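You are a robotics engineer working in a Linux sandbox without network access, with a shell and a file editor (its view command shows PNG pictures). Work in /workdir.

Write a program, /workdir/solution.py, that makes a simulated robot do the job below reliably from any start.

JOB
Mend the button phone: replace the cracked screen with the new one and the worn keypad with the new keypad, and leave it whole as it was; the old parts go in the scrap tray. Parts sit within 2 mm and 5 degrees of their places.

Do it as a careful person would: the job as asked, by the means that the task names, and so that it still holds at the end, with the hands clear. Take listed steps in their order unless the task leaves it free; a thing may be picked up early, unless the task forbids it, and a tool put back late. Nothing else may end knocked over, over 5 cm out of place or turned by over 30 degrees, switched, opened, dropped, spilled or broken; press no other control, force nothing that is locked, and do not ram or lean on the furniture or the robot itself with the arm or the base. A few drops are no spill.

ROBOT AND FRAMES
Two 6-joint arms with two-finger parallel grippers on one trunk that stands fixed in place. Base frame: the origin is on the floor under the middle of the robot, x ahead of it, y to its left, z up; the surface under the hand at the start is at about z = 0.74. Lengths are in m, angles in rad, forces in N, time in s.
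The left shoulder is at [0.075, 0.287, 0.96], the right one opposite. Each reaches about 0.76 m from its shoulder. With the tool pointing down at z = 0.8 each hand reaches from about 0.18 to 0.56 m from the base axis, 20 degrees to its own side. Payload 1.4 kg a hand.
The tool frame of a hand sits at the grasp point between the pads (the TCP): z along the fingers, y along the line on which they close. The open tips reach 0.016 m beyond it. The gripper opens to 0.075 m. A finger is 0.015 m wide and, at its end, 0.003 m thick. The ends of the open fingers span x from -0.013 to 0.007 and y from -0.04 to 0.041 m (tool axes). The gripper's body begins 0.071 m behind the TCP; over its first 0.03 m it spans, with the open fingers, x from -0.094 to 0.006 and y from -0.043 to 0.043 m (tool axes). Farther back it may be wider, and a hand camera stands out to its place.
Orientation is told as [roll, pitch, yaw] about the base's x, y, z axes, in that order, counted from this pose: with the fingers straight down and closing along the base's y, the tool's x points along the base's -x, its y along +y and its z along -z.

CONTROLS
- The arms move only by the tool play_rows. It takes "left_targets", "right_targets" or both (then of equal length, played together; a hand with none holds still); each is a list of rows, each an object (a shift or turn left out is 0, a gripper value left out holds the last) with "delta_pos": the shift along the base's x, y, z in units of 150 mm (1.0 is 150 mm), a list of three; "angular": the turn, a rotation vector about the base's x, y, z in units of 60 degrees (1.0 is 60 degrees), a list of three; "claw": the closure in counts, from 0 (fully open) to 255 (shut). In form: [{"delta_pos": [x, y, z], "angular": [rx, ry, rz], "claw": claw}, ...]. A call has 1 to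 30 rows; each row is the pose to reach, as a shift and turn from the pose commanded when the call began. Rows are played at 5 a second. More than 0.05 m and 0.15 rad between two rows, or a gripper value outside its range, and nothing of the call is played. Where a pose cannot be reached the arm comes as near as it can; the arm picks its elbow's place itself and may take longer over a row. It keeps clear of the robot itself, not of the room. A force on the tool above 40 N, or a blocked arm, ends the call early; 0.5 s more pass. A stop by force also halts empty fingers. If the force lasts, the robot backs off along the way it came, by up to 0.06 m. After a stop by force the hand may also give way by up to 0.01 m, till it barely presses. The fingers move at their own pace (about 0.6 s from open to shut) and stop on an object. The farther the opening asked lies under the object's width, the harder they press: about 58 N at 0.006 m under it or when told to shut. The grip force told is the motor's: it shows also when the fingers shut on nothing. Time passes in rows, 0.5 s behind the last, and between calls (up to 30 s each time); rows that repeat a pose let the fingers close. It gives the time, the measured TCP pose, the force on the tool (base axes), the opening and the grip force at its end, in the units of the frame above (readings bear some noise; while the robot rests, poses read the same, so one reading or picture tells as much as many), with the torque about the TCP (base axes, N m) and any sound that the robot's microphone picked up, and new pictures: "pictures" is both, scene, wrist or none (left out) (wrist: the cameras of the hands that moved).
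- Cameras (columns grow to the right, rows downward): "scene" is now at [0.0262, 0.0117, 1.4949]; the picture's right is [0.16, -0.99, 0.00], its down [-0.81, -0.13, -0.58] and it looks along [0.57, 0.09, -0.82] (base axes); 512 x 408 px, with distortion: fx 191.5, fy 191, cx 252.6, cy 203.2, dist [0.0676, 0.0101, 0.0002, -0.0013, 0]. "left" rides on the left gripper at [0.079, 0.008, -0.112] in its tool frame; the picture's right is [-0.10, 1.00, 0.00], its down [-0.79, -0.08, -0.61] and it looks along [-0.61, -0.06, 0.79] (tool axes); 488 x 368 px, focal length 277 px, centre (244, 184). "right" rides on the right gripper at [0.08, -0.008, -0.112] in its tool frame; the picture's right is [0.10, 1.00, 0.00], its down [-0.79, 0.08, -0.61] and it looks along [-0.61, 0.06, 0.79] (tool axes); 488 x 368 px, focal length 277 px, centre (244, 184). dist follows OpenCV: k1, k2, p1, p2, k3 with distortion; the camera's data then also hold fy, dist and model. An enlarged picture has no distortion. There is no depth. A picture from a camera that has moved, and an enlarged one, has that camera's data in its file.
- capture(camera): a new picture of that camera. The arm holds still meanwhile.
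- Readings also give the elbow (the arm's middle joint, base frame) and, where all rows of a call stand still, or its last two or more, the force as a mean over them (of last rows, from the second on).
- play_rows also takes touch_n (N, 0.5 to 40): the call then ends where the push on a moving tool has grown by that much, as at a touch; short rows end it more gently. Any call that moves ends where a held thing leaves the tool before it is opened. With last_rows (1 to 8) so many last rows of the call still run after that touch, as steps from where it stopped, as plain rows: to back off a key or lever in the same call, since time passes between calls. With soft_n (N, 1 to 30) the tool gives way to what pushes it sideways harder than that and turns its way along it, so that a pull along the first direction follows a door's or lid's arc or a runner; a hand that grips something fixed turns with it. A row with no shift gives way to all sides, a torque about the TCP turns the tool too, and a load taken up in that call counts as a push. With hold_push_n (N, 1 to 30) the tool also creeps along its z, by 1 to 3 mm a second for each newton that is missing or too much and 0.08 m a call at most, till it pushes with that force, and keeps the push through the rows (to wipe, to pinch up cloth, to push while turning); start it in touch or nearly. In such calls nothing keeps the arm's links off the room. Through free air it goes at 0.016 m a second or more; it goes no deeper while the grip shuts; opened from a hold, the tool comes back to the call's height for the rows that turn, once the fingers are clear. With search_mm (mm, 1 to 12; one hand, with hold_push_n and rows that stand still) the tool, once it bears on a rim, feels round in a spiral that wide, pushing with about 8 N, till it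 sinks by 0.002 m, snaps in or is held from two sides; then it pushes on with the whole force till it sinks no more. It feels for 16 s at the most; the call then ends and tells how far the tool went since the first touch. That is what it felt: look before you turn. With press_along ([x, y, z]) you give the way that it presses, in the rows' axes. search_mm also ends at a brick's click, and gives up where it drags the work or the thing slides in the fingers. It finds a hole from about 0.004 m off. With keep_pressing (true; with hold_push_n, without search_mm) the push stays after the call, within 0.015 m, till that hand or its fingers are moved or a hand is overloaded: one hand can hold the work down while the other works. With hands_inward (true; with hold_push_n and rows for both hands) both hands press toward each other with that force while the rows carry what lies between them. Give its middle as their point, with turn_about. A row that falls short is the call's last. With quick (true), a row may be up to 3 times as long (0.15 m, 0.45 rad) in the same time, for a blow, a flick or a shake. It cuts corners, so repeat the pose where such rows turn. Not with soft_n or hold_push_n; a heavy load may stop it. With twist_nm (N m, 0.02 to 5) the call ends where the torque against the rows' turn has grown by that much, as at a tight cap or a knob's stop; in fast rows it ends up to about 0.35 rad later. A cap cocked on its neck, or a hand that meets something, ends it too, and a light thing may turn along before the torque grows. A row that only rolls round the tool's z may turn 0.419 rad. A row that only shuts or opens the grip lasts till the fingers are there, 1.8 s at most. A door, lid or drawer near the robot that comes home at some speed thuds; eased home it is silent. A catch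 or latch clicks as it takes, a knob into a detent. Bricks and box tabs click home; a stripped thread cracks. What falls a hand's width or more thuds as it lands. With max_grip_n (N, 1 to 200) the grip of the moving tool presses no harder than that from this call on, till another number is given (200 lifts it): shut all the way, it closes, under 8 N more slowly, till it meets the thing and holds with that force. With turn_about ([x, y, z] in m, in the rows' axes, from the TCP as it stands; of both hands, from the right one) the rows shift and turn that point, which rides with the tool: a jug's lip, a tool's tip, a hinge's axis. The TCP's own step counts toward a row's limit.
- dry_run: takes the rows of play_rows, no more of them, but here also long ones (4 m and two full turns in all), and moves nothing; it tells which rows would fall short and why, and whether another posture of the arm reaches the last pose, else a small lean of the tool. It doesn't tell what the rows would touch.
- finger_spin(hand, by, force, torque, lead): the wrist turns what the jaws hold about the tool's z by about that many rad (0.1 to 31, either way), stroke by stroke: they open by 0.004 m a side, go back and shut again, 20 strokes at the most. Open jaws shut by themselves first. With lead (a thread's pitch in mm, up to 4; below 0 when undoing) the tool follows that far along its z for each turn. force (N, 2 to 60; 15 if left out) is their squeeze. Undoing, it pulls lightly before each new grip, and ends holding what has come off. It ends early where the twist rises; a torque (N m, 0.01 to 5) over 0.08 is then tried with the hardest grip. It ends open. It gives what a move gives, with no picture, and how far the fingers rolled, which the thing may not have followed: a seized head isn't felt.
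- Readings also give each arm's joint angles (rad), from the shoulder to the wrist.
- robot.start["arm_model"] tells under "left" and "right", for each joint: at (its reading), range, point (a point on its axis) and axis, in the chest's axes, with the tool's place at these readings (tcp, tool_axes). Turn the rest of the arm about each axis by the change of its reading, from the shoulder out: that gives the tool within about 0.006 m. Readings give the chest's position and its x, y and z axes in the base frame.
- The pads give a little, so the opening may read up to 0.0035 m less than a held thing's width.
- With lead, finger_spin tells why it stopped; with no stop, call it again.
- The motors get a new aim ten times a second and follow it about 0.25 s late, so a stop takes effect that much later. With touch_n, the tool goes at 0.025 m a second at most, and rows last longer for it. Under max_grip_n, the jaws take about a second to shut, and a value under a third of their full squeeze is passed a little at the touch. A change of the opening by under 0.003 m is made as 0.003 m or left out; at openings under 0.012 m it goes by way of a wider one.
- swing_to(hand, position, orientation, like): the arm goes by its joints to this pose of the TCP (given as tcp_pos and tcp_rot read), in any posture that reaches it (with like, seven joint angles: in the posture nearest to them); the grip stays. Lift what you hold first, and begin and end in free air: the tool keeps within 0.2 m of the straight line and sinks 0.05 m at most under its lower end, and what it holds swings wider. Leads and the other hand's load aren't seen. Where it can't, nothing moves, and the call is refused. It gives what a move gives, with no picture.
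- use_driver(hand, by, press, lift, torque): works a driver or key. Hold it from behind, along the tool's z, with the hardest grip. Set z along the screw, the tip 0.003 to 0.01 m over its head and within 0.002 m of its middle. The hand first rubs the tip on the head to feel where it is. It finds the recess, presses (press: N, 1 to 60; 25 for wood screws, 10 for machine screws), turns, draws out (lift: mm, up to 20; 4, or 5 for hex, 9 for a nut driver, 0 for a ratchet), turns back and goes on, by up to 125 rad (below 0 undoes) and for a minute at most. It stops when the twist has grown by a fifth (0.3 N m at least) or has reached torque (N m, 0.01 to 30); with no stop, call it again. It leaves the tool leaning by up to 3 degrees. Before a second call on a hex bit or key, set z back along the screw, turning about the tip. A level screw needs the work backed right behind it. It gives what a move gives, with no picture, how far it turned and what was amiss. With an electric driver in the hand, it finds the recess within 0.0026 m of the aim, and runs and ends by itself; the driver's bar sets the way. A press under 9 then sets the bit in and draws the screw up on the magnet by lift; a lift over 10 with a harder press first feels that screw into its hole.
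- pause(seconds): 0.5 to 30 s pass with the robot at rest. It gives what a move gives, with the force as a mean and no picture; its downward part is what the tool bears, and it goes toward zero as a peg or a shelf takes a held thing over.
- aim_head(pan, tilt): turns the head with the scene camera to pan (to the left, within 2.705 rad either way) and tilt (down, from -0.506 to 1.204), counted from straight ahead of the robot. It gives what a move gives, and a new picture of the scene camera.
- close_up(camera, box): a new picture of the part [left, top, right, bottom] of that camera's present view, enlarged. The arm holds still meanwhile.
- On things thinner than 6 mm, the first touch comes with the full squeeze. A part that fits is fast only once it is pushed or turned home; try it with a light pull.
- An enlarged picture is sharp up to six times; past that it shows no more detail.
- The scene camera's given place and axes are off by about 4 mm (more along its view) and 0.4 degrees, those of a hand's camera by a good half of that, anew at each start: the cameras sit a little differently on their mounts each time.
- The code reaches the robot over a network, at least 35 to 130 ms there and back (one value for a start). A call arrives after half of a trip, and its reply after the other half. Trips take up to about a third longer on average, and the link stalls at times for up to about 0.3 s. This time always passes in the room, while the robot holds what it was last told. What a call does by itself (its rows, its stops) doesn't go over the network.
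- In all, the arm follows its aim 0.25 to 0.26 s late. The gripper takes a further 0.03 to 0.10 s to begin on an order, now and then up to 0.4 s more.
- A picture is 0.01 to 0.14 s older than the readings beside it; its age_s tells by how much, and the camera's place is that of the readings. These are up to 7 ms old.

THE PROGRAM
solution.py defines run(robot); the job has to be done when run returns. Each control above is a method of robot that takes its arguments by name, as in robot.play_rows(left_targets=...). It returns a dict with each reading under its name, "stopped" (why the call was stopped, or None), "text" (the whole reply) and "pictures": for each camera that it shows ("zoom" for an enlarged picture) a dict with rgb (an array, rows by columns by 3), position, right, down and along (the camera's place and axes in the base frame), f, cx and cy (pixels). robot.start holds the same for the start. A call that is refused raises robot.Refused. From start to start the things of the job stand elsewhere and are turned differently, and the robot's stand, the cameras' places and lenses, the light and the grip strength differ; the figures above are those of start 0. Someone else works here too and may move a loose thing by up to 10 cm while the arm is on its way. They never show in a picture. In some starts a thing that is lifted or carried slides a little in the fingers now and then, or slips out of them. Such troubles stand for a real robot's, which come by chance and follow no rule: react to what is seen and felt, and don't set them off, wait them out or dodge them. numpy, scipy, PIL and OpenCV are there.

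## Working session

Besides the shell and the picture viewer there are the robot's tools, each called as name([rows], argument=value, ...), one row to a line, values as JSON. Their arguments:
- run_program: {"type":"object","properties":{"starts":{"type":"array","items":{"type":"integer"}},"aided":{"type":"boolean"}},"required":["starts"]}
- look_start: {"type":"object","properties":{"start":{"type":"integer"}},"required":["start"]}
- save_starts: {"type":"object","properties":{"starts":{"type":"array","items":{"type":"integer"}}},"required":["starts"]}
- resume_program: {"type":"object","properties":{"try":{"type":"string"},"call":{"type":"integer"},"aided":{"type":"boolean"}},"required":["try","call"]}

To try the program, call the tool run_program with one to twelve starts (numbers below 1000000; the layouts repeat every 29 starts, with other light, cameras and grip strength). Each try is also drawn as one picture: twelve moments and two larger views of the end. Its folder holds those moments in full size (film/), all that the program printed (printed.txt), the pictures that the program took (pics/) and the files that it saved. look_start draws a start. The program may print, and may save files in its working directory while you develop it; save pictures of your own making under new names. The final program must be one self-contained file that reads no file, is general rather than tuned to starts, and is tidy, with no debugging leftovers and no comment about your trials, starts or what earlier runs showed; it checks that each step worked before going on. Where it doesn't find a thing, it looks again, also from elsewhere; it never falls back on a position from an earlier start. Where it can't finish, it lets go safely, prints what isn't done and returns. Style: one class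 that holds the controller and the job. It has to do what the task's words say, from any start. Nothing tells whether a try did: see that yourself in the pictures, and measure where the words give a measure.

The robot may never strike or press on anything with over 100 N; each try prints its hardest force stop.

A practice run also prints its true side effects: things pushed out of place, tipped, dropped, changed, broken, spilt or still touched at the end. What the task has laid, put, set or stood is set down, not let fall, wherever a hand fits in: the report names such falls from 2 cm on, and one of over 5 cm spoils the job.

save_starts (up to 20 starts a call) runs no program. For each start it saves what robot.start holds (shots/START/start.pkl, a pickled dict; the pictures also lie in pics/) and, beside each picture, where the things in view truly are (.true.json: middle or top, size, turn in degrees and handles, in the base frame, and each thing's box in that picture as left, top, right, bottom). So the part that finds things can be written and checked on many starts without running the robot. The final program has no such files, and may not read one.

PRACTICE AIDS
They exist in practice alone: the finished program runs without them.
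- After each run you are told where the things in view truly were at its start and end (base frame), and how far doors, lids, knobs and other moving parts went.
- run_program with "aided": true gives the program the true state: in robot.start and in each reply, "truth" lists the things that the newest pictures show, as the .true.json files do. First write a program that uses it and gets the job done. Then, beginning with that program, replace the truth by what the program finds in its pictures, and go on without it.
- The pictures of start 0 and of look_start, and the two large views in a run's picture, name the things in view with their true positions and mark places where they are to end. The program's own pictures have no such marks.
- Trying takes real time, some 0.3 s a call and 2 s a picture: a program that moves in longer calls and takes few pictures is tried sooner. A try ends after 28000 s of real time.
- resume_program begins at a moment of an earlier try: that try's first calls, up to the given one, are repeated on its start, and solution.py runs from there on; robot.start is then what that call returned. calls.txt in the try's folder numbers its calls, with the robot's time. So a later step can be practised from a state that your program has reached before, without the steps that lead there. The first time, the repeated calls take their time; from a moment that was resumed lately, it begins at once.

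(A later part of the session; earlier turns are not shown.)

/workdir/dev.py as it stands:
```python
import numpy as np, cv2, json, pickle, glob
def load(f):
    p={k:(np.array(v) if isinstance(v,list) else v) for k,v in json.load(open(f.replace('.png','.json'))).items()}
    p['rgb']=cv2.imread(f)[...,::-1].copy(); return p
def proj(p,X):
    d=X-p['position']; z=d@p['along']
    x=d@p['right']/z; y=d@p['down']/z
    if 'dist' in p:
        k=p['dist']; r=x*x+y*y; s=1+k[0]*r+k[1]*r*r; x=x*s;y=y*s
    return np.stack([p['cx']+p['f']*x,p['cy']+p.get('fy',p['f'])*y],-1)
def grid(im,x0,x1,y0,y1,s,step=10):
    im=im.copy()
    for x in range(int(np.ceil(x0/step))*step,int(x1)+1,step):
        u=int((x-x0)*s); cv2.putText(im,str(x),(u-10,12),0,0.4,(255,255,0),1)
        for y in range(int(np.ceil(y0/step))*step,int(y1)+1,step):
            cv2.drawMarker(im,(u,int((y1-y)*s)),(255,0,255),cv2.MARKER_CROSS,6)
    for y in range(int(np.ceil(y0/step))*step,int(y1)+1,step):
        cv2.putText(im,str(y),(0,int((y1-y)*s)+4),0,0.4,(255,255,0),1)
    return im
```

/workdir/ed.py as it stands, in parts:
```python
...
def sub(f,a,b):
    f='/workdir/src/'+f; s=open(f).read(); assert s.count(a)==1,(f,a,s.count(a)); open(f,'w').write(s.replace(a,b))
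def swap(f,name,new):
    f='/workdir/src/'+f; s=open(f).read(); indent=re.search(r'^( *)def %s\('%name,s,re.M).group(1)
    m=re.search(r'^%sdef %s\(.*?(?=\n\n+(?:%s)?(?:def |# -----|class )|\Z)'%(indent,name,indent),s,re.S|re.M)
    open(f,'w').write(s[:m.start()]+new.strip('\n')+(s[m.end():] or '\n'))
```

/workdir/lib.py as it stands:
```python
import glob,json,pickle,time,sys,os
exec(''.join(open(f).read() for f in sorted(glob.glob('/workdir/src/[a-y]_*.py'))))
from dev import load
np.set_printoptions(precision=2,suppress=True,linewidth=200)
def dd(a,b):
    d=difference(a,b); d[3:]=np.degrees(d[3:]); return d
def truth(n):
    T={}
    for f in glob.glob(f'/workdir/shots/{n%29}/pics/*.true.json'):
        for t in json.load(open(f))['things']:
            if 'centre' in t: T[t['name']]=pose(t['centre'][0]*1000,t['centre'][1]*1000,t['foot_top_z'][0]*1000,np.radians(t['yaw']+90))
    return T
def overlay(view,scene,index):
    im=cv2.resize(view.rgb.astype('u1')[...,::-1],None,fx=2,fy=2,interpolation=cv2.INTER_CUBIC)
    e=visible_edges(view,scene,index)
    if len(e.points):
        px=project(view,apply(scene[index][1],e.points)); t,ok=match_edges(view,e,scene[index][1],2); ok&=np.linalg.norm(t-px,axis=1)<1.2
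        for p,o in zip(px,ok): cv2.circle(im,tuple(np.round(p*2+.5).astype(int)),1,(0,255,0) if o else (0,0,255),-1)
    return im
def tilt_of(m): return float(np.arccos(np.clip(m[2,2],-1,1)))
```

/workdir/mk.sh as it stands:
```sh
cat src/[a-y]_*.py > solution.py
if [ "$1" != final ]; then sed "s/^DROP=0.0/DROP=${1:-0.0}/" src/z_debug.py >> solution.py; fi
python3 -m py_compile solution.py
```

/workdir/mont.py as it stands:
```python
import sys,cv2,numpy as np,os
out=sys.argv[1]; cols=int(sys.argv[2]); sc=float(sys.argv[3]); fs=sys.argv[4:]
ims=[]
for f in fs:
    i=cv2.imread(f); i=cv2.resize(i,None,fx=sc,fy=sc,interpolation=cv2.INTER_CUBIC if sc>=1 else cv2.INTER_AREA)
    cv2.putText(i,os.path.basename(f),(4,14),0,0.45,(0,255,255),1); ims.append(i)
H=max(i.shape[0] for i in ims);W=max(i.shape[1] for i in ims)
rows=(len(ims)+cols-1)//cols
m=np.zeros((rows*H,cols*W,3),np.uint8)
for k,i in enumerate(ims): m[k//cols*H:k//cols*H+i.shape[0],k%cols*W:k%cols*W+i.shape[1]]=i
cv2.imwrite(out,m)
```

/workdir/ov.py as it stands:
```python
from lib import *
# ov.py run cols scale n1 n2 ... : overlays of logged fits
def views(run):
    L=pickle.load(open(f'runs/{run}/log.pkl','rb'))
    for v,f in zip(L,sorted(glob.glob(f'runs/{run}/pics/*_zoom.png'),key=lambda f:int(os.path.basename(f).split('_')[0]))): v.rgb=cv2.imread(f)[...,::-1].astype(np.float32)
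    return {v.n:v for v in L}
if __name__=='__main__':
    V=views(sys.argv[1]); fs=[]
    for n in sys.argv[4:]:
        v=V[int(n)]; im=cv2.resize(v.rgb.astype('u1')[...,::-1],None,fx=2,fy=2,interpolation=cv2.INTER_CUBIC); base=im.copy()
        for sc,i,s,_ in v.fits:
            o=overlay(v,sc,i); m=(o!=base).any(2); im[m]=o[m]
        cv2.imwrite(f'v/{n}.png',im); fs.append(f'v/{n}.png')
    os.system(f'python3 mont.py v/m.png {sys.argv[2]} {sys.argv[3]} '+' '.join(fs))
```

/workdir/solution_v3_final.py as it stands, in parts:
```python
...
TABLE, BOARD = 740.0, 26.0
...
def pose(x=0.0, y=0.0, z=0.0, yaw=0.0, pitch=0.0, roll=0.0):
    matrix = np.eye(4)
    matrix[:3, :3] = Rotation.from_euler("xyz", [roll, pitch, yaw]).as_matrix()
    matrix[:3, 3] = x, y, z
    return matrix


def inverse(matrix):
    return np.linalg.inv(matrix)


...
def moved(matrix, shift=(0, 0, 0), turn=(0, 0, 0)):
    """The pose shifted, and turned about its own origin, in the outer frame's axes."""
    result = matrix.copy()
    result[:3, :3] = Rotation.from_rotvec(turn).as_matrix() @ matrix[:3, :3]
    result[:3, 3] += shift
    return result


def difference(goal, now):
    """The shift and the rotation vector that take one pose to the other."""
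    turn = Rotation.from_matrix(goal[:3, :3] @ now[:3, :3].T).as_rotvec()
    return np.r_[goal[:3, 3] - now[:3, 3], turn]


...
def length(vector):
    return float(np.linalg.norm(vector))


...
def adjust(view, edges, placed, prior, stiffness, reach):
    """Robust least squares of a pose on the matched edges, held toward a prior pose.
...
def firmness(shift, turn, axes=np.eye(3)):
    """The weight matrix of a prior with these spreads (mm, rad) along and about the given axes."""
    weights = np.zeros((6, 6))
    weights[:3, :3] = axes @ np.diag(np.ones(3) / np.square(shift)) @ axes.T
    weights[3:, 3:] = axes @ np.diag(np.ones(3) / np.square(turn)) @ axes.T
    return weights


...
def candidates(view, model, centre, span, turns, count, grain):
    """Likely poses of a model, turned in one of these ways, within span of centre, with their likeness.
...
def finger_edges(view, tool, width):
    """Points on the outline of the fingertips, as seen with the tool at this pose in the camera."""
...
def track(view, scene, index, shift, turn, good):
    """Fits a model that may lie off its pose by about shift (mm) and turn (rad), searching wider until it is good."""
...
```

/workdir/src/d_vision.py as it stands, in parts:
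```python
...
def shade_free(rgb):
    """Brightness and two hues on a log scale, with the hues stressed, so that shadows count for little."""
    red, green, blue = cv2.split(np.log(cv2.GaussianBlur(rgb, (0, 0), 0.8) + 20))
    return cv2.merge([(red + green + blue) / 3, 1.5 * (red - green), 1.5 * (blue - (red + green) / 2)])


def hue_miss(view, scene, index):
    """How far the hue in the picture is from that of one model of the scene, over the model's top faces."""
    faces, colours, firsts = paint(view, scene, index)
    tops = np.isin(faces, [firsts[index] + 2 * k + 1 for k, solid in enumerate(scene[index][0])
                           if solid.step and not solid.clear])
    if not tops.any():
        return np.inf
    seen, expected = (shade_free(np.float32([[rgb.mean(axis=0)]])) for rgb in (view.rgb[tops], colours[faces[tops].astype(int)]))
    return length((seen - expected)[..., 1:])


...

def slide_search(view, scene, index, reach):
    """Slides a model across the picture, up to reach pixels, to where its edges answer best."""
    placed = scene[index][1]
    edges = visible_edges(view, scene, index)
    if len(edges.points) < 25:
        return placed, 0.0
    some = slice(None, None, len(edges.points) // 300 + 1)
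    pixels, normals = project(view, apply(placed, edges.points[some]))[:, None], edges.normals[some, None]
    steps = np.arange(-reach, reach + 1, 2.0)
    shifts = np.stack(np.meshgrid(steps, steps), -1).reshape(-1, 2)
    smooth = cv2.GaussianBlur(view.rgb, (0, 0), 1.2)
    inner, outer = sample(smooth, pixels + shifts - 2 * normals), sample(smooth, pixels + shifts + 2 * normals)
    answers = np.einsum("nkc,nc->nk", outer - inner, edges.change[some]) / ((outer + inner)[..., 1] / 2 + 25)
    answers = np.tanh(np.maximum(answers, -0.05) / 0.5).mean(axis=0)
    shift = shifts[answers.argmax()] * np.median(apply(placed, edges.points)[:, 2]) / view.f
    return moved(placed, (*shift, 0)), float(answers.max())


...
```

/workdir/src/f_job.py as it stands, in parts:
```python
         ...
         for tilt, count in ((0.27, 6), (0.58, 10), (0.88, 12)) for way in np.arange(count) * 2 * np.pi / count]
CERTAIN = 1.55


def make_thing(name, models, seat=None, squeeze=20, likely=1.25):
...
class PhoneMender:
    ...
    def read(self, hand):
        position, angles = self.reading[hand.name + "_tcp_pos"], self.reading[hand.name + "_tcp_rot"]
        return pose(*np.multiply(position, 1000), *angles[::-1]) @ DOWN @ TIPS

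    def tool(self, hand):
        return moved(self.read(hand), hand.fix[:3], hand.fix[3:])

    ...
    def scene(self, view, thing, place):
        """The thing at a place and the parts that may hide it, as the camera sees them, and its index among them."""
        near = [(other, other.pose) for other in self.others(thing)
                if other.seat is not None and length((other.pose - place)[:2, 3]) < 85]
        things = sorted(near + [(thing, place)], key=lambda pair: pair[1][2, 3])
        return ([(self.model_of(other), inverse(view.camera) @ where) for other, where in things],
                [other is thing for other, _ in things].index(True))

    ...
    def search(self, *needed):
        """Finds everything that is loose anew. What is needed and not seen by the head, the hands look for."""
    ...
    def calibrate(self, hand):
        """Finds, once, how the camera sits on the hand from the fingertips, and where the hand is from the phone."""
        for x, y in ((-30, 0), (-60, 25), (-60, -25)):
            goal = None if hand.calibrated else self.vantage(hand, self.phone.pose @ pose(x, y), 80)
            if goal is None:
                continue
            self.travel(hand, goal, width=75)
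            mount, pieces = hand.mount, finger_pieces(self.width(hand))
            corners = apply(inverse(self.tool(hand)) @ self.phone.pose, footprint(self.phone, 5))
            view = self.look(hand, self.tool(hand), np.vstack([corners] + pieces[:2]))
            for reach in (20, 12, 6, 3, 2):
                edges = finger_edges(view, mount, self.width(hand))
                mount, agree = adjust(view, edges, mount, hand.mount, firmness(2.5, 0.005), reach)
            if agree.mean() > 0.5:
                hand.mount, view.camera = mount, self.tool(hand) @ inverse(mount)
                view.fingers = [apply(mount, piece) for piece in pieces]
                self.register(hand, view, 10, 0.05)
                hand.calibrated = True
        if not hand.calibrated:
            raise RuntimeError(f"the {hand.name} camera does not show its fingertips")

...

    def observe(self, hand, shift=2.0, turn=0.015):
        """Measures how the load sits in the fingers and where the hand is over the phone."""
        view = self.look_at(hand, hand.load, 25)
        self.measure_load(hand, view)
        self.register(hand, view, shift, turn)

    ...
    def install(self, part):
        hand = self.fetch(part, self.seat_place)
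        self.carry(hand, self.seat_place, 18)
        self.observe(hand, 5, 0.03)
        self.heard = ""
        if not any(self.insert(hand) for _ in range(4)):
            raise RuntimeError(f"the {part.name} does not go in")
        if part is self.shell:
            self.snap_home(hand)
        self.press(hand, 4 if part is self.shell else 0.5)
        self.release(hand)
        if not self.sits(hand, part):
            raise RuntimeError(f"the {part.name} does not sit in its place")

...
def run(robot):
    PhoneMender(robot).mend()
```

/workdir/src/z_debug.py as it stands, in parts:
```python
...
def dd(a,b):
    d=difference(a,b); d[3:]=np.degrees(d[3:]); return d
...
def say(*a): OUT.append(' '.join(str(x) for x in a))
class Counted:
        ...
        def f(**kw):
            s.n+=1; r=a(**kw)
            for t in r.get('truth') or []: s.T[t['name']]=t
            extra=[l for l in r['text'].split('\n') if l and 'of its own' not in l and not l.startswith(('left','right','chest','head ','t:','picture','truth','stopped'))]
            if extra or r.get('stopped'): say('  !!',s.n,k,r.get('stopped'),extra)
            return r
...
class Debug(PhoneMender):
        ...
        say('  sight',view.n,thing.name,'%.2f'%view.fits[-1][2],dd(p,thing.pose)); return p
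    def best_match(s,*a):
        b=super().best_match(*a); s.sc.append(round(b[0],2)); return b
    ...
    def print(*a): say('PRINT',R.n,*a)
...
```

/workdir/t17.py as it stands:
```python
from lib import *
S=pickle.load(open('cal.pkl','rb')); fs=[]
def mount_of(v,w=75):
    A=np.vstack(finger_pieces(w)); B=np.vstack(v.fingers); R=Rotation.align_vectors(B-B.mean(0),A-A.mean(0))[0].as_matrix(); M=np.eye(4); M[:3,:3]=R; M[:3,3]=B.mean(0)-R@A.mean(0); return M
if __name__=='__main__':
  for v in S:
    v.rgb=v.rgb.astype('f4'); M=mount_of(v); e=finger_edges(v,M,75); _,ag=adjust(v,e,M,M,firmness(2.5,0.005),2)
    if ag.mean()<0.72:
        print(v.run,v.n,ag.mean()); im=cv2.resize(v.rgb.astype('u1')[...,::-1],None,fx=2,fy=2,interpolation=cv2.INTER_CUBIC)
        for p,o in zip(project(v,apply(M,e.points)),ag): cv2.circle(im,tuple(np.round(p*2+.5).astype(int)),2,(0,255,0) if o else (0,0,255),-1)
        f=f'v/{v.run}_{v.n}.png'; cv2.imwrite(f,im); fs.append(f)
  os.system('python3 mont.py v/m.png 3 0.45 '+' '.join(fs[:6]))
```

View /workdir/v/m.png

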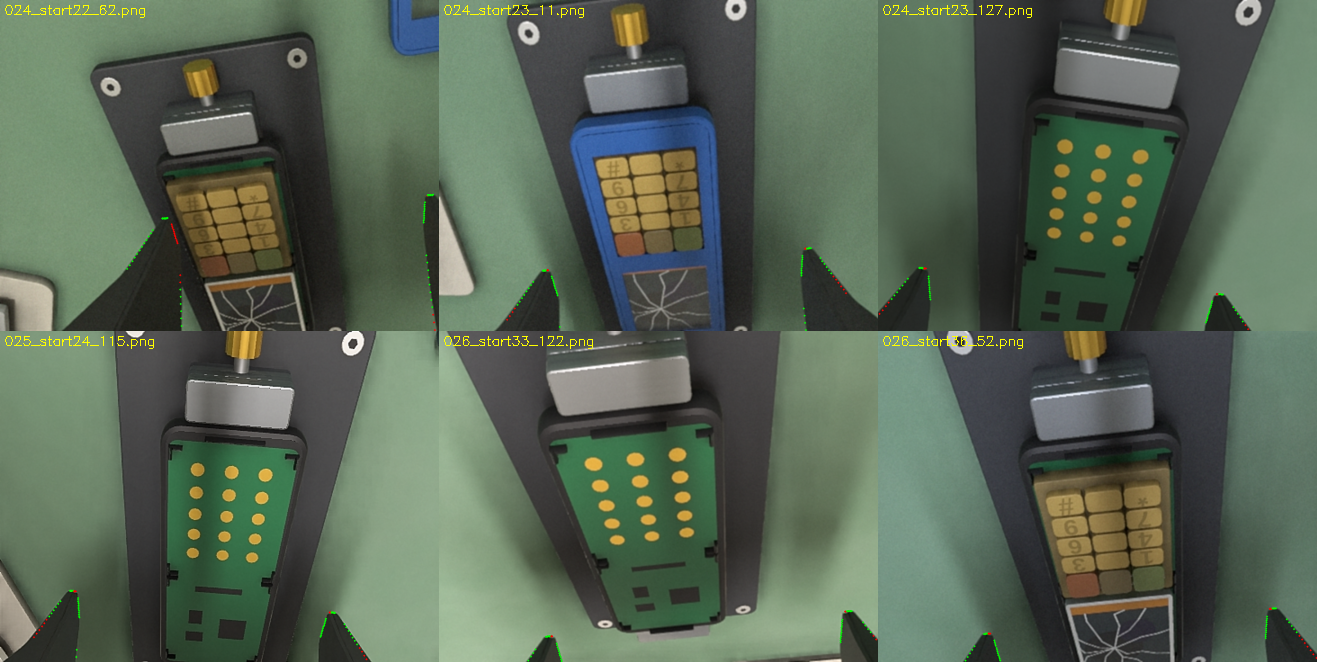

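```bash
cd /workdir && cat > t18.py <<'E'
from t17 import *
rng=np.random.default_rng(0)
S2=[v for v in S if int(v.run[:3])>=32]
for mag in (4,6,8,10,12):
    ok=bad=0;N=0
    for v in S2:
        v.rgb=v.rgb.astype('f4'); M=mount_of(v)
        for k in range(3):
            d=rng.normal(size=3)*(1,1,1.7); d*=mag/length(d); M0=moved(M,d); m=M0
            for reach in eval(sys.argv[1]):
                m,ag=adjust(v,finger_edges(v,m,75),m,M0,firmness(2.5,0.005),reach)
            good=length((m-M)[:3,3])<0.6; ok+=good; bad+=(not good) and ag.mean()>0.5; N+=1
    print(mag,ok,N,'false accept',bad)
E
python3 t18.py "(20,12,6,3,2)"; python3 t18.py "(36,20,12,6,3,2)"
```

```text
4 99 99 false accept 0
6 99 99 false accept 0
8 87 99 false accept 2
10 63 99 false accept 4
12 28 99 false accept 11
4 99 99 false accept 0
6 99 99 false accept 0
8 97 99 false accept 2
10 93 99 false accept 3
12 85 99 false accept 9
```

```bash
cd /workdir && cat > t19.py <<'E'
from t17 import *
def cases(mag,k=1,seed=0):
    rng=np.random.default_rng(seed)
    for v in S[::k]:
        v.rgb=v.rgb.astype('f4'); sc,i,s,_=v.fits[-1]; P=sc[i][1]; M=mount_of(v)
        w=rng.normal(size=3); w*=np.radians(mag)/length(w); d=rng.normal(size=3)*7
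        E=moved(M,d,w)@inverse(M); sc2=list(sc); sc2[i]=(sc[i][0],E@P)
        yield v,sc2,i,P
def test(fn,k=2):
    for mag in (4,7,10,13):
        t=time.time(); R=[]
        for v,sc,i,P in cases(mag,k):
            p,s=fn(v,sc,i); R.append((length((p-P)[:3,3])<1.5 and length(difference(p,P)[3:])<0.02,s))
        print(mag,sum(r[0] for r in R),len(R),'wrong scores',np.array([r[1] for r in R if not r[0]]),'min right %.2f'%min(r[1] for r in R if r[0]),'%.1fs'%((time.time()-t)/len(R)))
if __name__=='__main__': test(lambda v,sc,i: track(v,sc,i,10,0.05,0.72))
E
python3 t19.py
```

```text
4 29 29 wrong scores [] min right 0.79 0.4s
7 29 29 wrong scores [] min right 0.74 0.8s
10 22 29 wrong scores [0.46 0.27 0.58 0.37 0.6  0.61 0.49] min right 0.59 1.2s
13 11 29 wrong scores [0.15 0.21 0.22 0.45 0.57 0.43 0.57 0.12 0.27 0.3  0.3  0.64 0.36 0.21 0.38 0.27 0.21 0.6 ] min right 0.68 1.6s
```

```bash
cd /workdir && cat > t20.py <<'E'
from t19 import *
import lib,inspect
src=open('src/d_vision.py').read(); src=src[src.index('def slide_search'):]
exec(src.replace('8, 44)','8, 90)'))
a=eval(sys.argv[1])
test(lambda v,sc,i: track(v,sc,i,*a))
E
(python3 t20.py "(20,0.08,0.85)" > /tmp/a.txt &  python3 t20.py "(20,0.11,0.85)" > /tmp/b.txt; wait); cat /tmp/a.txt /tmp/b.txt
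```

```text
4 27 29 wrong scores [0.59 0.52] min right 0.88 1.0s
7 27 29 wrong scores [0.53 0.45] min right 0.74 2.1s
10 24 29 wrong scores [0.45 0.68 0.4  0.4  0.63] min right 0.63 2.8s
13 15 29 wrong scores [0.25 0.42 0.25 0.56 0.52 0.3  0.49 0.29 0.27 0.54 0.67 0.39 0.42 0.32] min right 0.70 3.7s
4 27 29 wrong scores [0.59 0.61] min right 0.88 1.0s
7 25 29 wrong scores [0.57 0.39 0.35 0.55] min right 0.88 2.1s
10 24 29 wrong scores [0.56 0.64 0.37 0.38 0.72] min right 0.89 2.7s
13 14 29 wrong scores [0.41 0.41 0.28 0.45 0.57 0.37 0.39 0.5  0.41 0.46 0.61 0.49 0.73 0.46 0.63] min right 0.91 3.5s
```

```bash
cd /workdir && cat > t20.py <<'E'
from t19 import *
def it(v,sc,i,n=3):
    sc=list(sc)
    for _ in range(n):
        p,s=track(v,sc,i,10,0.05,0.85); sc[i]=(sc[i][0],p)
        if s>0.85: break
    return p,s
def tm(v,sc,i):
    # template search first
    model,prior=sc[i]; cam=v.camera; v.camera=pose(0,0,TABLE)@inverse(prior); best=(None,0)
    for place,l in candidates(v,model,np.array([0,0,TABLE]),(50,50),[pose(yaw=y) for y in np.radians(np.arange(-15,16,3))],2,2):
        sc2=list(sc); sc2[i]=(model,inverse(v.camera)@place); r=track(v,sc2,i,10,0.05,0.85)
        if r[1]>best[1]: best=r
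        if best[1]>0.85: break
    v.camera=cam; return best
test(eval(sys.argv[1]))
E
(python3 t20.py it > /tmp/a.txt &  python3 t20.py tm > /tmp/b.txt; wait); cat /tmp/a.txt /tmp/b.txt
```

```text
4 29 29 wrong scores [] min right 0.88 0.5s
7 29 29 wrong scores [] min right 0.88 1.0s
10 29 29 wrong scores [] min right 0.88 1.6s
13 29 29 wrong scores [] min right 0.88 2.5s
4 29 29 wrong scores [] min right 0.88 0.6s
7 29 29 wrong scores [] min right 0.88 0.7s
10 28 29 wrong scores [0.59] min right 0.88 1.1s
13 22 29 wrong scores [0.61 0.56 0.59 0.47 0.68 0.61 0.6 ] min right 0.81 2.0s
```

```bash
cd /workdir && grep -h "sight [0-9]* phone" runs/02[4-9]*/log.txt runs/03*/log.txt | awk '{print int($4*20)/20}' | sort -n | uniq -c; grep -n "register(" src/*.py; grep -n "for reach in (20" src/f_job.py; grep -H "sight [0-9]* phone 0\.[5-7]" runs/02[4-9]*/log.txt runs/03*/log.txt | cut -c6-120 | head -40
```

```text
      1 0.6
      4 0.65
     35 0.7
     58 0.75
    103 0.8
    146 0.85
    397 0.9
    507 0.95
    169 1
src/f_job.py:345:    def register(self, hand, view, shift=2.0, turn=0.015):
src/f_job.py:373:                self.register(hand, view, 10, 0.05)
src/f_job.py:532:                self.register(hand, self.look_at(hand, self.phone, 0), 6, 0.04)
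src/f_job.py:553:                self.register(hand, view)
src/f_job.py:682:        self.register(hand, view, shift, turn)
src/f_job.py:726:            self.register(hand, view)
367:            for reach in (20, 12, 6, 3, 2):
024_start21/log.txt:  sight 285 phone 0.72 [-0.5 -0.8  0.1  0.1 -0.0  0.0]
024_start21/log.txt:  sight 290 phone 0.73 [-0.6  0.0 -0.3 -0.0  0.7 -0.2]
024_start21/log.txt:  sight 304 phone 0.75 [ 0.5 -1.3  1.3 -0.2 -0.2  0.1]
024_start21/log.txt:  sight 312 phone 0.72 [-0.5 -0.6 -1.1  0.0 -0.4 -0.1]
024_start21/log.txt:  sight 350 phone 0.79 [-0.0  0.2 -0.2  0.1  0.0 -0.0]
024_start21/log.txt:  sight 355 phone 0.76 [-0.4 -0.2 -0.2  0.0 -0.2  0.1]
024_start21/log.txt:  sight 370 phone 0.75 [-0.4 -0.9 -0.4  0.1 -0.0 -0.1]
024_start21/log.txt:  sight 379 phone 0.73 [-0.7 -0.4 -0.9 -0.0  1.4 -0.4]
024_start21/log.txt:  sight 394 phone 0.78 [-0.2 -0.3  0.2 -0.1 -0.0  0.2]
024_start21/log.txt:  sight 408 phone 0.76 [ 0.9 -0.7  1.1 -0.0 -0.2 -0.2]
024_start22/log.txt:  sight 316 phone 0.79 [-0.4  0.5  0.2  0.1 -0.0 -0.1]
024_start22/log.txt:  sight 336 phone 0.72 [-0.1 -0.2  0.0  0.0  0.1  0.1]
024_start22/log.txt:  sight 341 phone 0.73 [-0.5  0.2 -0.4 -0.1  0.0  0.0]
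024_start23/log.txt:  sight 320 phone 0.71 [-0.7 -1.4  0.1 -0.3 -0.3 -0.1]
024_start23/log.txt:  sight 323 phone 0.76 [-0.1 -0.1 -0.1 -0.0  0.1 -0.2]
024_start23/log.txt:  sight 328 phone 0.73 [ 0.6  0.5 -0.7  0.0 -0.8 -0.3]
025_start24/log.txt:  sight 285 phone 0.78 [-0.3  0.5 -0.7  0.1  0.5 -0.0]
025_start24/log.txt:  sight 299 phone 0.71 [ 0.5 -0.9  1.2  0.0 -0.1 -0.3]
025_start25/log.txt:  sight 311 phone 0.70 [-0.5  1.1  0.3 -0.0 -0.1  0.2]
025_start25/log.txt:  sight 329 phone 0.71 [ 0.8  0.7  1.5  0.2 -0.5 -0.0]
025_start26/log.txt:  sight 452 phone 0.78 [ 1.0 -0.3  1.5 -0.2 -0.3  0.2]
025_start28/log.txt:  sight 324 phone 0.75 [ 0.4  0.8 -0.2 -0.0 -0.0  0.1]
025_start28/log.txt:  sight 340 phone 0.74 [ 0.6 -0.3  1.8 -0.1 -0.2 -0.0]
025_start29/log.txt:  sight 259 phone 0.75 [-0.3  0.3  0.1  0.1 -0.2  0.2]
025_start29/log.txt:  sight 271 phone 0.77 [ 0.4  0.0  0.1 -0.4  0.1 -0.3]
025_start29/log.txt:  sight 273 phone 0.76 [-0.5  0.1 -0.4 -0.1  0.5  0.0]
025_start29/log.txt:  sight 287 phone 0.73 [ 1.0  0.1  1.6  0.2 -0.0 -0.0]
026_start31/log.txt:  sight 70 phone 0.72 [-1.9 -0.1 -0.5 -0.5  0.2  0.1]
026_start31/log.txt:  sight 79 phone 0.72 [ 0.2  0.5  0.3 -0.0  0.1  0.0]
026_start31/log.txt:  sight 192 phone 0.71 [-0.1 -1.1 -0.4 -0.0  0.0 -0.0]
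026_start33/log.txt:  sight 397 phone 0.77 [ 0.0  0.2 -0.0  0.0  0.2 -0.1]
026_start33/log.txt:  sight 413 phone 0.74 [ 0.1 -0.5 -0.0 -0.0 -0.0 -0.1]
026_start33/log.txt:  sight 422 phone 0.76 [-0.2  0.4 -0.2 -0.0  0.0  0.1]
026_start33/log.txt:  sight 428 phone 0.76 [ 0.5 -0.6  0.2  0.0  0.1 -0.1]
026_start33/log.txt:  sight 433 phone 0.79 [-1.0  0.4 -0.8  0.1  0.1  0.3]
026_start33/log.txt:  sight 464 phone 0.67 [ 0.7  0.7  1.5  0.1 -0.2 -0.3]
026_start34/log.txt:  sight 500 phone 0.77 [ 0.1  1.3  0.5  0.1 -0.2  0.1]
026_start34/log.txt:  sight 521 phone 0.79 [-0.2  0.8  0.1 -0.1 -0.2  0.2]
026_start35/log.txt:  sight 336 phone 0.79 [-0.5  1.3  0.1  0.0 -0.3  0.2]
026_start35/log.txt:  sight 364 phone 0.73 [ 0.2  0.3  1.8 -0.2 -0.0 -0.1]
```

```bash
cd /workdir && cp -r src src_v3 && python3 - <<'E'
from ed import *
swap('f_job.py','register','''
    def register(self, hand, view, searches=CLOSE_SEARCH):
        """Corrects the hand's pose by the phone, which stands fixed. A poor fit is the start of the next search."""
        for shift, turn, good in searches:
            placed, score = track(view, *self.scene(view, self.phone, self.phone.pose), shift, turn, good)
            view.camera = self.phone.pose @ inverse(placed)
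            if hand.load:
                hand.load.pose = view.camera @ hand.mount @ hand.held
            if score > good:
                break
        if score < 0.5:
            raise RuntimeError(f"the {hand.name} camera does not show the phone")
        hand.fix = difference(view.camera @ hand.mount, self.read(hand))
''')
sub('f_job.py',"CERTAIN = 1.55\n","CERTAIN = 1.55\nCLOSE_SEARCH, WIDE_SEARCH = [(2, 0.015, 0.72)], [(6, 0.04, 0.8)] + 3 * [(10, 0.05, 0.8)]\n")
sub('f_job.py',"self.register(hand, view, 10, 0.05)","self.register(hand, view, WIDE_SEARCH)")
sub('f_job.py',"self.phone, 0), 6, 0.04)","self.phone, 0), WIDE_SEARCH)")
sub('f_job.py',"def observe(self, hand, shift=2.0, turn=0.015):","def observe(self, hand, searches=CLOSE_SEARCH):")
sub('f_job.py',"self.register(hand, view, shift, turn)","self.register(hand, view, searches)")
sub('f_job.py',"self.observe(hand, 5, 0.03)","self.observe(hand, WIDE_SEARCH)")
sub('f_job.py',"for reach in (20, 12, 6, 3, 2):","for reach in (36, 20, 12, 6, 3, 2):")
sub('f_job.py',"if agree.mean() > 0.5:","if agree.mean() > 0.6:")
sub('z_debug.py',"    def best_match(s,*a):","""    def register(s,h,view,*a):
        T=s.tool(h); k=len(view.fits)
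        try: super().register(h,view,*a)
        finally: say('  sight',view.n,'phone',' '.join('%.2f'%f[2] for f in view.fits[k:][::-1]),dd(T,s.tool(h)))
    def best_match(s,*a):""")
sub('d_vision.py',"""    seen, expected = (shade_free(np.float32([[rgb.mean(axis=0)]])) for rgb in (view.rgb[tops], colours[faces[tops].astype(int)]))
""","""    seen, expected = (shade_free(np.float32([[rgb.mean(axis=0)]]))
                      for rgb in (view.rgb[tops], colours[faces[tops].astype(int)]))
""")
E
grep -h "calib" runs/03[2-3]*/log.txt | awk '{print $3}' | sort -n | head -5 | tr '\n' ' '; python3 t18.py "(36,20,12,6,3,2)" | head -3
for s in 50:190 51:390 55:161 57:326; do echo == $s; grep -B4 "PRINT ${s#*:} " runs/033_start${s%:*}/log.txt | cut -c1-160; done; grep "MISFIT.*new screen\|picked" runs/033_start58/log.txt | cut -c1-150
```

```text
0.81 0.81 0.83 0.84 0.84 4 99 99 false accept 0
6 99 99 false accept 0
8 97 99 false accept 2
== 50:190
  spot 188 new screen True [1.88] [ 3.0  0.1 -2.7 -3.4 -1.0 -2.7] 
GRIP 188 new screen [491.2 -72.6 738.1  -0.4   0.5  -7.8] right [0.0, 0.54, 0.0] z 6.0 open 18 cost 1.0 0s
  settle [-0.5 -0.6 -0.0  0.1  0.4  0.0] 0 [-0.5 -0.6 -0.0  0.1  0.4  0.0]
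  sight FAIL 190 new screen 0.01
PRINT 190 Mishap: the new screen is not where it was
== 51:390
  spot 388 front shell True [1.68] [ 1.5 -0.5 -3.1  0.4 -2.0  0.2] 
GRIP 388 front shell [365.2  -4.0 740.2   0.2  -0.4  -0.0] right [0.0, 0.18, 0.0] z 2.9 open 18 cost 0.2 0s
  settle [-0.6 -0.2  1.0  0.1  0.2 -0.0] 0 [-0.6 -0.2  1.0  0.1  0.2 -0.0]
  sight FAIL 390 front shell 0.00
PRINT 390 Mishap: the front shell is not where it was
== 55:161
  sight 157 worn keypad 0.56 [ 0.4 -0.0  0.1 -0.5 -0.2 -0.0]
 picked 157 w 40.1 corner [-4.5  0.0  0.9] [  0.3 -10.4   0.2]
  sight 161 worn keypad 0.76 [-0.4  0.0  0.3  0.2  0.1  0.0]
  sight FAIL 161 scrap tray 0.68
PRINT 161 Mishap: the scrap tray is not where it was
== 57:326
  sight 318 worn keypad 0.90 [-0.4 -0.6  0.5  0.1 -0.0 -0.1]
  sight 322 worn keypad 0.55 [ 0.0  0.0  0.1  0.5  0.5 -0.8]
 picked 322 w 49.2 corner [-0.0 -4.1  3.6] [ 6.5 -7.9 90.6]
  sight FAIL 326 worn keypad 0.43
PRINT 326 Mishap: the worn keypad is not where it was
 picked 37 w 48.8 corner [-4.0  0.0  1.7] [  0.3 -14.3  -0.1]
 picked 68 w 48.8 corner [-6.0 -0.0  1.8] [  0.3 -10.8   0.2]
 picked 104 w 40.1 corner [-3.2 -0.0  0.7] [ -0.1 -30.7   0.0]
 picked 161 w 40.1 corner [-3.6 -0.0  0.5] [ -0.2 -21.0  -0.1]
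 picked 195 w 49.0 corner [-0.0  5.1  0.7] [ -8.4  -9.0 -89.8]
 picked 231 w 40.1 corner [-2.0 -0.0  1.3] [  0.3 -21.2   0.0]
 MISFIT 276 insert new screen [1.5 2.5 3.0] [1.5, 0.25, 2.46, 0.47, -0.98, 0.06] [0.498, -0.03, 0.771] 1
 MISFIT 292 insert new screen [1.3 2.4 2.7] [1.14, 0.57, 2.41, 0.1, -0.77, 0.02] [0.497, -0.029, 0.771] 1
 MISFIT 334 insert new screen [3.5 2.2 3.1] [2.82, 2.02, 2.22, 0.56, -1.78, 0.07] [0.499, -0.028, 0.771] 2
 MISFIT 382 insert new screen [1.3 2.3 2.7] [1.16, 0.41, 2.28, -0.07, -1.11, 0.05] [0.497, -0.03, 0.771] 1
 picked 415 w 40.1 corner [-3.6 -0.0  1.8] [  0.6 -21.0   0.2]
 MISFIT 450 insert new screen [0.2 0.1 0.2] [-0.03, 0.1, 0.12, 0.14, 0.16, 0.1] [0.496, -0.03, 0.769] 0
 MISFIT 453 sits new screen [0.4 0.5 0.7] [0.33, -0.11, 0.51, 0.15, 0.28, -0.01] [0.496, -0.03, 0.769] 0
 MISFIT 454 sits new screen [0.4 0.2 0.3] [-0.32, -0.08, 0.23, 0.09, 0.23, 0.08] [0.496, -0.03, 0.769] 0
 picked 473 w 40.1 corner [-7.2  0.0  0.7] [ 1.3 -9.8  0.1]
 picked 528 w 48.8 corner [-4.5  0.0  1.6] [  0.8 -13.7   0.1]
```

```bash
cd /workdir && python3 ov.py 033_start50 1 1 190 && python3 ov.py 033_start55 1 1 161 && python3 ov.py 033_start57 1 1 322 326 && python3 mont.py v/m.png 2 0.55 v/190.png v/161.png v/322.png v/326.png; awk '/picked 231/{f=1} f; /MISFIT 334/{exit}' runs/033_start58/log.txt | grep -v "sight.*new screen" | cut -c1-130; awk '$1>=256 && $1<=292' runs/033_start58/trace.txt | cut -c1-110
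```

```text
 picked 231 w 40.1 corner [-2.0 -0.0  1.3] [  0.3 -21.2   0.0]
  sight 235 phone 1.00 [ 0.8 -1.0 -1.1 -0.5  0.1 -0.1]
  sight 237 phone 1.00 [ 0.3  0.0  0.0 -0.0 -0.0 -0.0]
  settle [-1.4 -0.9  1.6 -0.0  0.3  0.0] 3 [ 0.3 -0.3 -0.0  0.4 -0.1 -0.1]
  settle [ 0.3 -0.3  3.4  0.4 -0.1 -0.1] 8 [ 0.1  0.7 -0.5  0.7 -0.3  0.2]
  sight 249 phone 1.00 [ 0.4 -0.5  0.0  0.0 -0.1 -0.1]
  settle [-0.1  1.2 -0.6  0.8  0.2  0.3] 8 [-0.8 -0.8 -0.9  0.1  0.3 -0.1]
  sight 258 phone 1.00 [-0.1  0.2 -0.1 -0.1  0.0  0.0]
  settle [-0.7 -1.1 -0.8  0.2  0.2 -0.1] 8 [0.6 0.4 0.9 0.6 0.1 0.1]
  sight 267 phone 1.00 [ 0.5 -0.2 -0.1  0.1 -0.1 -0.1]
  settle [0.1 0.8 0.9 0.5 0.2 0.2] 3 [-0.3  0.1 -0.3  0.4  0.2 -0.1]
  sight 271 phone 1.00 [-0.0 -0.3  0.2 -0.1  0.0 -0.1]
  press 4 [-0.7, -0.5, 3.7] [-0.5  0.3 -0.7 -0.1  0.1  0.1]
  sight 276 phone 1.00 [-0.9  0.1 -0.9 -0.1  0.2  0.1]
 MISFIT 276 insert new screen [1.5 2.5 3.0] [1.5, 0.25, 2.46, 0.47, -0.98, 0.06] [0.498, -0.03, 0.771] 1
  sight 278 phone 0.99 [-0.0  0.7  0.9  0.1 -0.1  0.1]
  sight 280 phone 1.00 [0.3 0.2 0.3 0.1 0.1 0.0]
  settle [-1.1 -0.8 -0.1 -0.3  0.2 -0.0] 1 [ 0.6 -0.1 -1.0 -0.1 -0.3 -0.1]
  settle [ 0.6 -0.1  2.4 -0.1 -0.3 -0.1] 5 [ 0.3 -0.1  0.3  0.1 -0.2  0.0]
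  sight 287 phone 1.00 [ 0.5 -0.6 -0.4  0.0 -0.1 -0.0]
  press 4 [-0.3, -0.3, 4.5] [-0.4 -0.0 -0.4 -0.1  0.1  0.1]
  sight 292 phone 1.00 [-0.9 -0.0 -0.4 -0.2  0.0  0.1]
 MISFIT 292 insert new screen [1.3 2.4 2.7] [1.14, 0.57, 2.41, 0.1, -0.77, 0.02] [0.497, -0.029, 0.771] 1
  sight 294 phone 1.00 [ 1.4 -0.9  0.6  0.1 -0.1 -0.2]
  sight 296 phone 0.96 [ 0.4 -0.6  0.3  0.0  0.0 -0.2]
  settle [-1.0 -0.1  0.7 -0.2  0.1  0.1] 4 [-0.5  0.0 -0.7 -0.5 -0.3 -0.0]
  settle [-0.5  0.0  2.7 -0.5 -0.3 -0.0] 8 [ 0.2 -1.1  1.5 -0.6 -0.4 -0.2]
  sight 309 phone 1.00 [-0.5  0.3 -0.3 -0.1  0.1  0.2]
  settle [ 0.6 -1.6  1.9 -0.6 -0.6 -0.3] 8 [ 0.3 -0.2 -0.6 -0.5 -0.9  0.3]
  sight 318 phone 0.99 [-0.5  1.0 -0.2 -0.0 -0.1  0.1]
  settle [ 0.8 -1.3 -0.5 -0.5 -0.9  0.2] 4 [-0.1 -0.0 -0.0 -0.2 -0.6  0.0]
  sight 323 phone 1.00 [-0.1  0.7 -0.0  0.1  0.0  0.0]
  settle [ 0.0 -0.6  0.0 -0.3 -0.6 -0.0] 5 [ 0.0 -0.0  0.4  0.0 -0.5 -0.0]
  sight 329 phone 1.00 [ 0.2 -0.8  0.1 -0.1 -0.0 -0.1]
  press 4 [-0.6, -0.2, 4.1] [-0.3  0.1 -0.4 -0.1  0.1 -0.0]
  sight 334 phone 1.00 [-0.6  0.1 -0.7 -0.1  0.0 -0.0]
 MISFIT 334 insert new screen [3.5 2.2 3.1] [2.82, 2.02, 2.22, 0.56, -1.78, 0.07] [0.499, -0.028, 0.771] 2
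256 r nudge [494.9 -32.6 772.3] lag [ 0  0  2 -1  5  2] [0.7, 0.2, 0.0] w40.1 17.2
257 r nudge [494.6 -32.8 772.2] lag [ 0  0 -5 -2 -4 -3] [-0.5, 0.0, -0.1] w40.1 16.9
259 r nudge [496.6 -32.3 772.7] lag [ 1  1 -8  6 -5 -2] [0.6, 0.2, 0.5] w40.1 17.3
260 r nudge [496.5 -32.3 772.8] lag [  0   1 -10  11  -8  -2] [0.8, 0.7, 0.4] w40.1 17.3
261 r nudge [494.4 -32.9 772.4] lag [  2  -1 -11   6  -4  -1] [-0.9, -0.3, -0.2] w40.1 17.2
262 r nudge [495.1 -32.5 773.4] lag [ 0 -2 -4 -9 -5 -1] [-0.8, -0.6, -0.7] w40.1 17.3
263 r nudge [496.7 -31.3 773.3] lag [-1  2 -2  2 -6 -2] [0.1, 0.4, -0.1] w40.1 17.3
264 r nudge [494.3 -32.3 772.9] lag [ 0 -2  1 -7 -5  0] [-2.3, -0.7, -1.1] w40.1 17.4
265 r nudge [495.1 -32.2 773.3] lag [ 0  3 -4 -3  1  4] [0.1, -0.2, 0.7] w40.1 17.3
266 r nudge [496.1 -31.5 774.0] lag [ 0 -2  3 -7  1  3] [0.3, -1.2, -1.1] w40.1 16.9
268 r nudge [497.1 -30.1 774.3] lag [-1  0  6 -2  2  0] [2.0, -0.5, 0.1] w40.1 17.5
269 r nudge [494.0 -32.3 772.5] lag [ 0  1  2 -3  4 -4] [0.0, -0.9, 0.4] w40.1 17.0
270 r nudge [495.2 -31.9 772.8] lag [ 0 -1 -2 -3  6 -6] [-0.1, -0.2, 0.0] w40.1 16.9
272 r nudge [496.3 -31.4 772.2] lag [-1 -1  7 -5  2 -8] [0.7, 0.3, -1.6] w40.1 17.6
273 r nudge [496.4 -31.5 772.0] lag [ 0  2 12 -9  2 -5] [0.8, 1.3, 1.9] w40.1 17.0
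274 r nudge [496.6 -31.8 771.7] lag [ 1  5 11 -9  2  3] [0.0, 1.0, 3.4] w40.1 17.2
275 r press [496.1 -31.6 771.0] lag [-1 22 16 12 -6  1] [-0.7, -0.5, 3.7] w40.1 17.1
277 r move [493.5 -33.2 775.8] lag [ 0  9 -6 -3 -2  3] [-0.9, -2.1, 0.4] w40.1 17.6
279 r move [494.8 -32.6 776.7] lag [  1 -12   0  -6  -2   2] [0.7, 0.7, -0.1] w40.1 16.7
281 r nudge [496.1 -32.0 775.4] lag [ 0  1 -6  5 -5  1] [0.7, -0.9, -0.6] w40.1 17.0
282 r nudge [494.8 -32.4 772.3] lag [ 0  0 -3  3 -5  2] [0.8, 1.3, 0.1] w40.1 17.1
283 r nudge [494.8 -32.4 772.3] lag [ 0  0 -5  3 -5  3] [-0.2, -0.3, -0.2] w40.1 16.8
284 r nudge [495.1 -32.6 772.3] lag [ 1 -1 -6  2 -5  2] [-0.5, -0.8, 1.4] w40.1 16.9
285 r nudge [495.1 -32.6 772.3] lag [  1   1 -10   5  -5   2] [-0.4, -0.5, -0.6] w40.1 16.9
286 r nudge [495.8 -32.0 773.3] lag [ 0 -1 -5  2 -4  2] [-0.5, -0.3, -0.4] w40.1 16.9
288 r nudge [495.9 -31.0 773.5] lag [-1  1  9 -7  3  2] [0.4, 0.7, 0.4] w40.1 17.1
289 r nudge [496.2 -31.1 772.5] lag [  0  -1  19 -17   3   1] [0.9, 0.6, 0.3] w40.1 16.9
290 r nudge [496.1 -31.2 772.0] lag [ -1   4  20 -18   1  -2] [0.8, 0.2, 3.6] w40.1 16.6
291 r press [495.7 -31.3 771.6] lag [-1 23 16 11 -6  1] [-0.3, -0.3, 4.5] w40.1 17.3
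```

View /workdir/v/m.png

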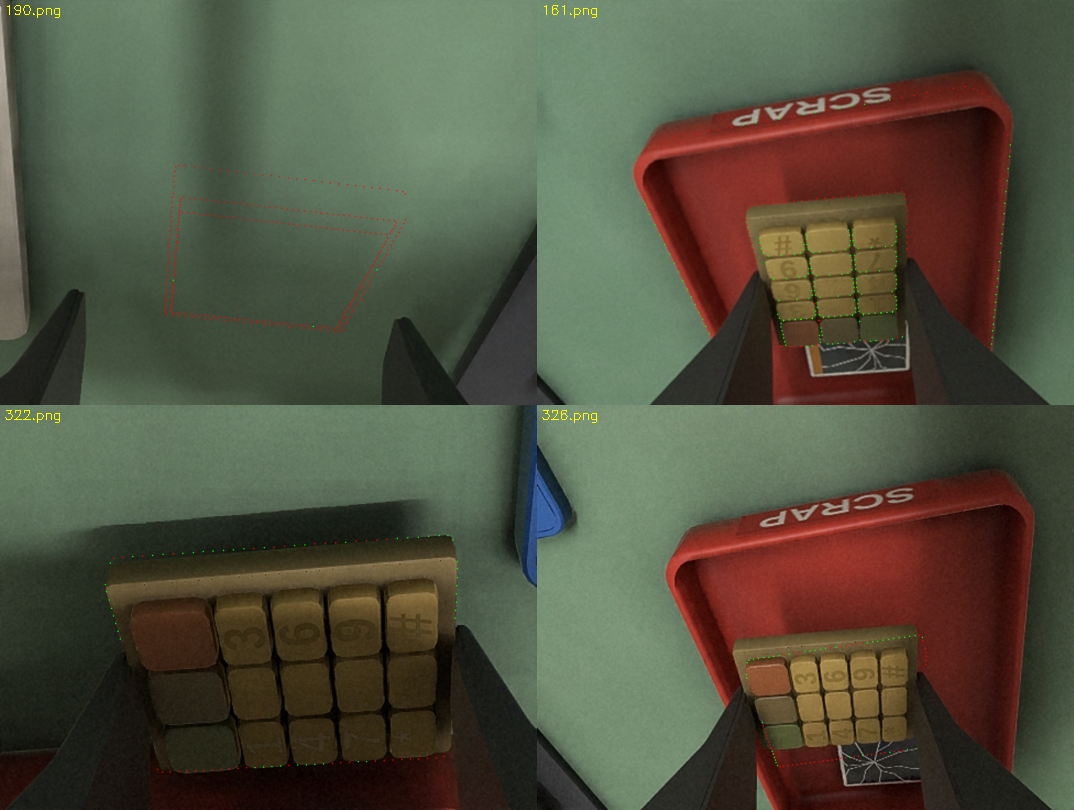

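```bash
cd /workdir && grep -h "sight.*scrap tray" runs/02[4-9]*/log.txt runs/03*/log.txt | sed 's/FAIL //' | awk '{print $5}' | sort -n | head -24 | tr '\n' ' '; echo; python3 - <<'E'
import glob,re
for r in sorted(glob.glob('runs/0*')):
    if int(r[5:8])<20: continue
    try: L=open(r+'/log.txt').read().split('\n')
    except: continue
    seq={}
    for l in L:
        m=re.match(r' MISFIT (\d+) insert (.*?) \[(.*?)\] (\[.*?\])',l)
        if m: a=eval(m[4]); ac,up=map(float,m[3].split()[:2]); seq.setdefault(m[2],[]).append('ok' if 2*ac+up<3.7 else '(%.1f %.1f y%.1f)'%(a[0],a[1],a[5]))
    for k,v in seq.items():
        if v[0]!='ok': print(r[5:],k,*v)
E
python3 -c "
import cv2
im=cv2.imread('/workdir/v/161.png'); cv2.imwrite('/workdir/v/m.png',cv2.resize(im[90:400,150:900],None,fx=1.5,fy=1.5))"
```

```text
0.26 0.68 0.74 0.74 0.74 0.74 0.75 0.76 0.78 0.79 0.83 0.84 0.86 0.86 0.86 0.87 0.88 0.88 0.89 0.89 0.89 0.89 0.89 0.90 
024_start21 new screen (1.9 0.2 y0.1) ok
024_start22 new keypad (1.7 0.7 y0.1) (1.2 0.2 y0.1) ok
024_start23 new screen (2.9 0.9 y-0.1) ok
025_start25 new keypad (1.9 1.2 y-0.0) ok
025_start26 new screen (3.1 -0.4 y0.0) ok ok ok ok
025_start26 new keypad (1.6 -0.2 y0.2) ok
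025_start29 new keypad (1.4 0.7 y0.1) ok
026_start33 front shell (2.1 0.8 y-0.1) (1.0 0.6 y-0.2) ok
026_start35 new keypad (1.5 0.8 y0.0) ok
032_start43 new screen (1.7 0.3 y0.3) ok
032_start46 new screen (1.4 -0.2 y-0.1) ok
032_start47 new screen (3.1 0.8 y0.4) ok
032_start49 front shell (2.8 1.2 y0.2) ok
033_start51 new keypad (1.3 0.6 y0.2) ok
033_start53 front shell (1.1 -1.0 y-0.3) (1.9 -1.3 y0.0) ok
033_start58 new screen (1.5 0.2 y0.1) (1.1 0.6 y0.0) (2.8 2.0 y0.1) (1.2 0.4 y0.1) ok
```

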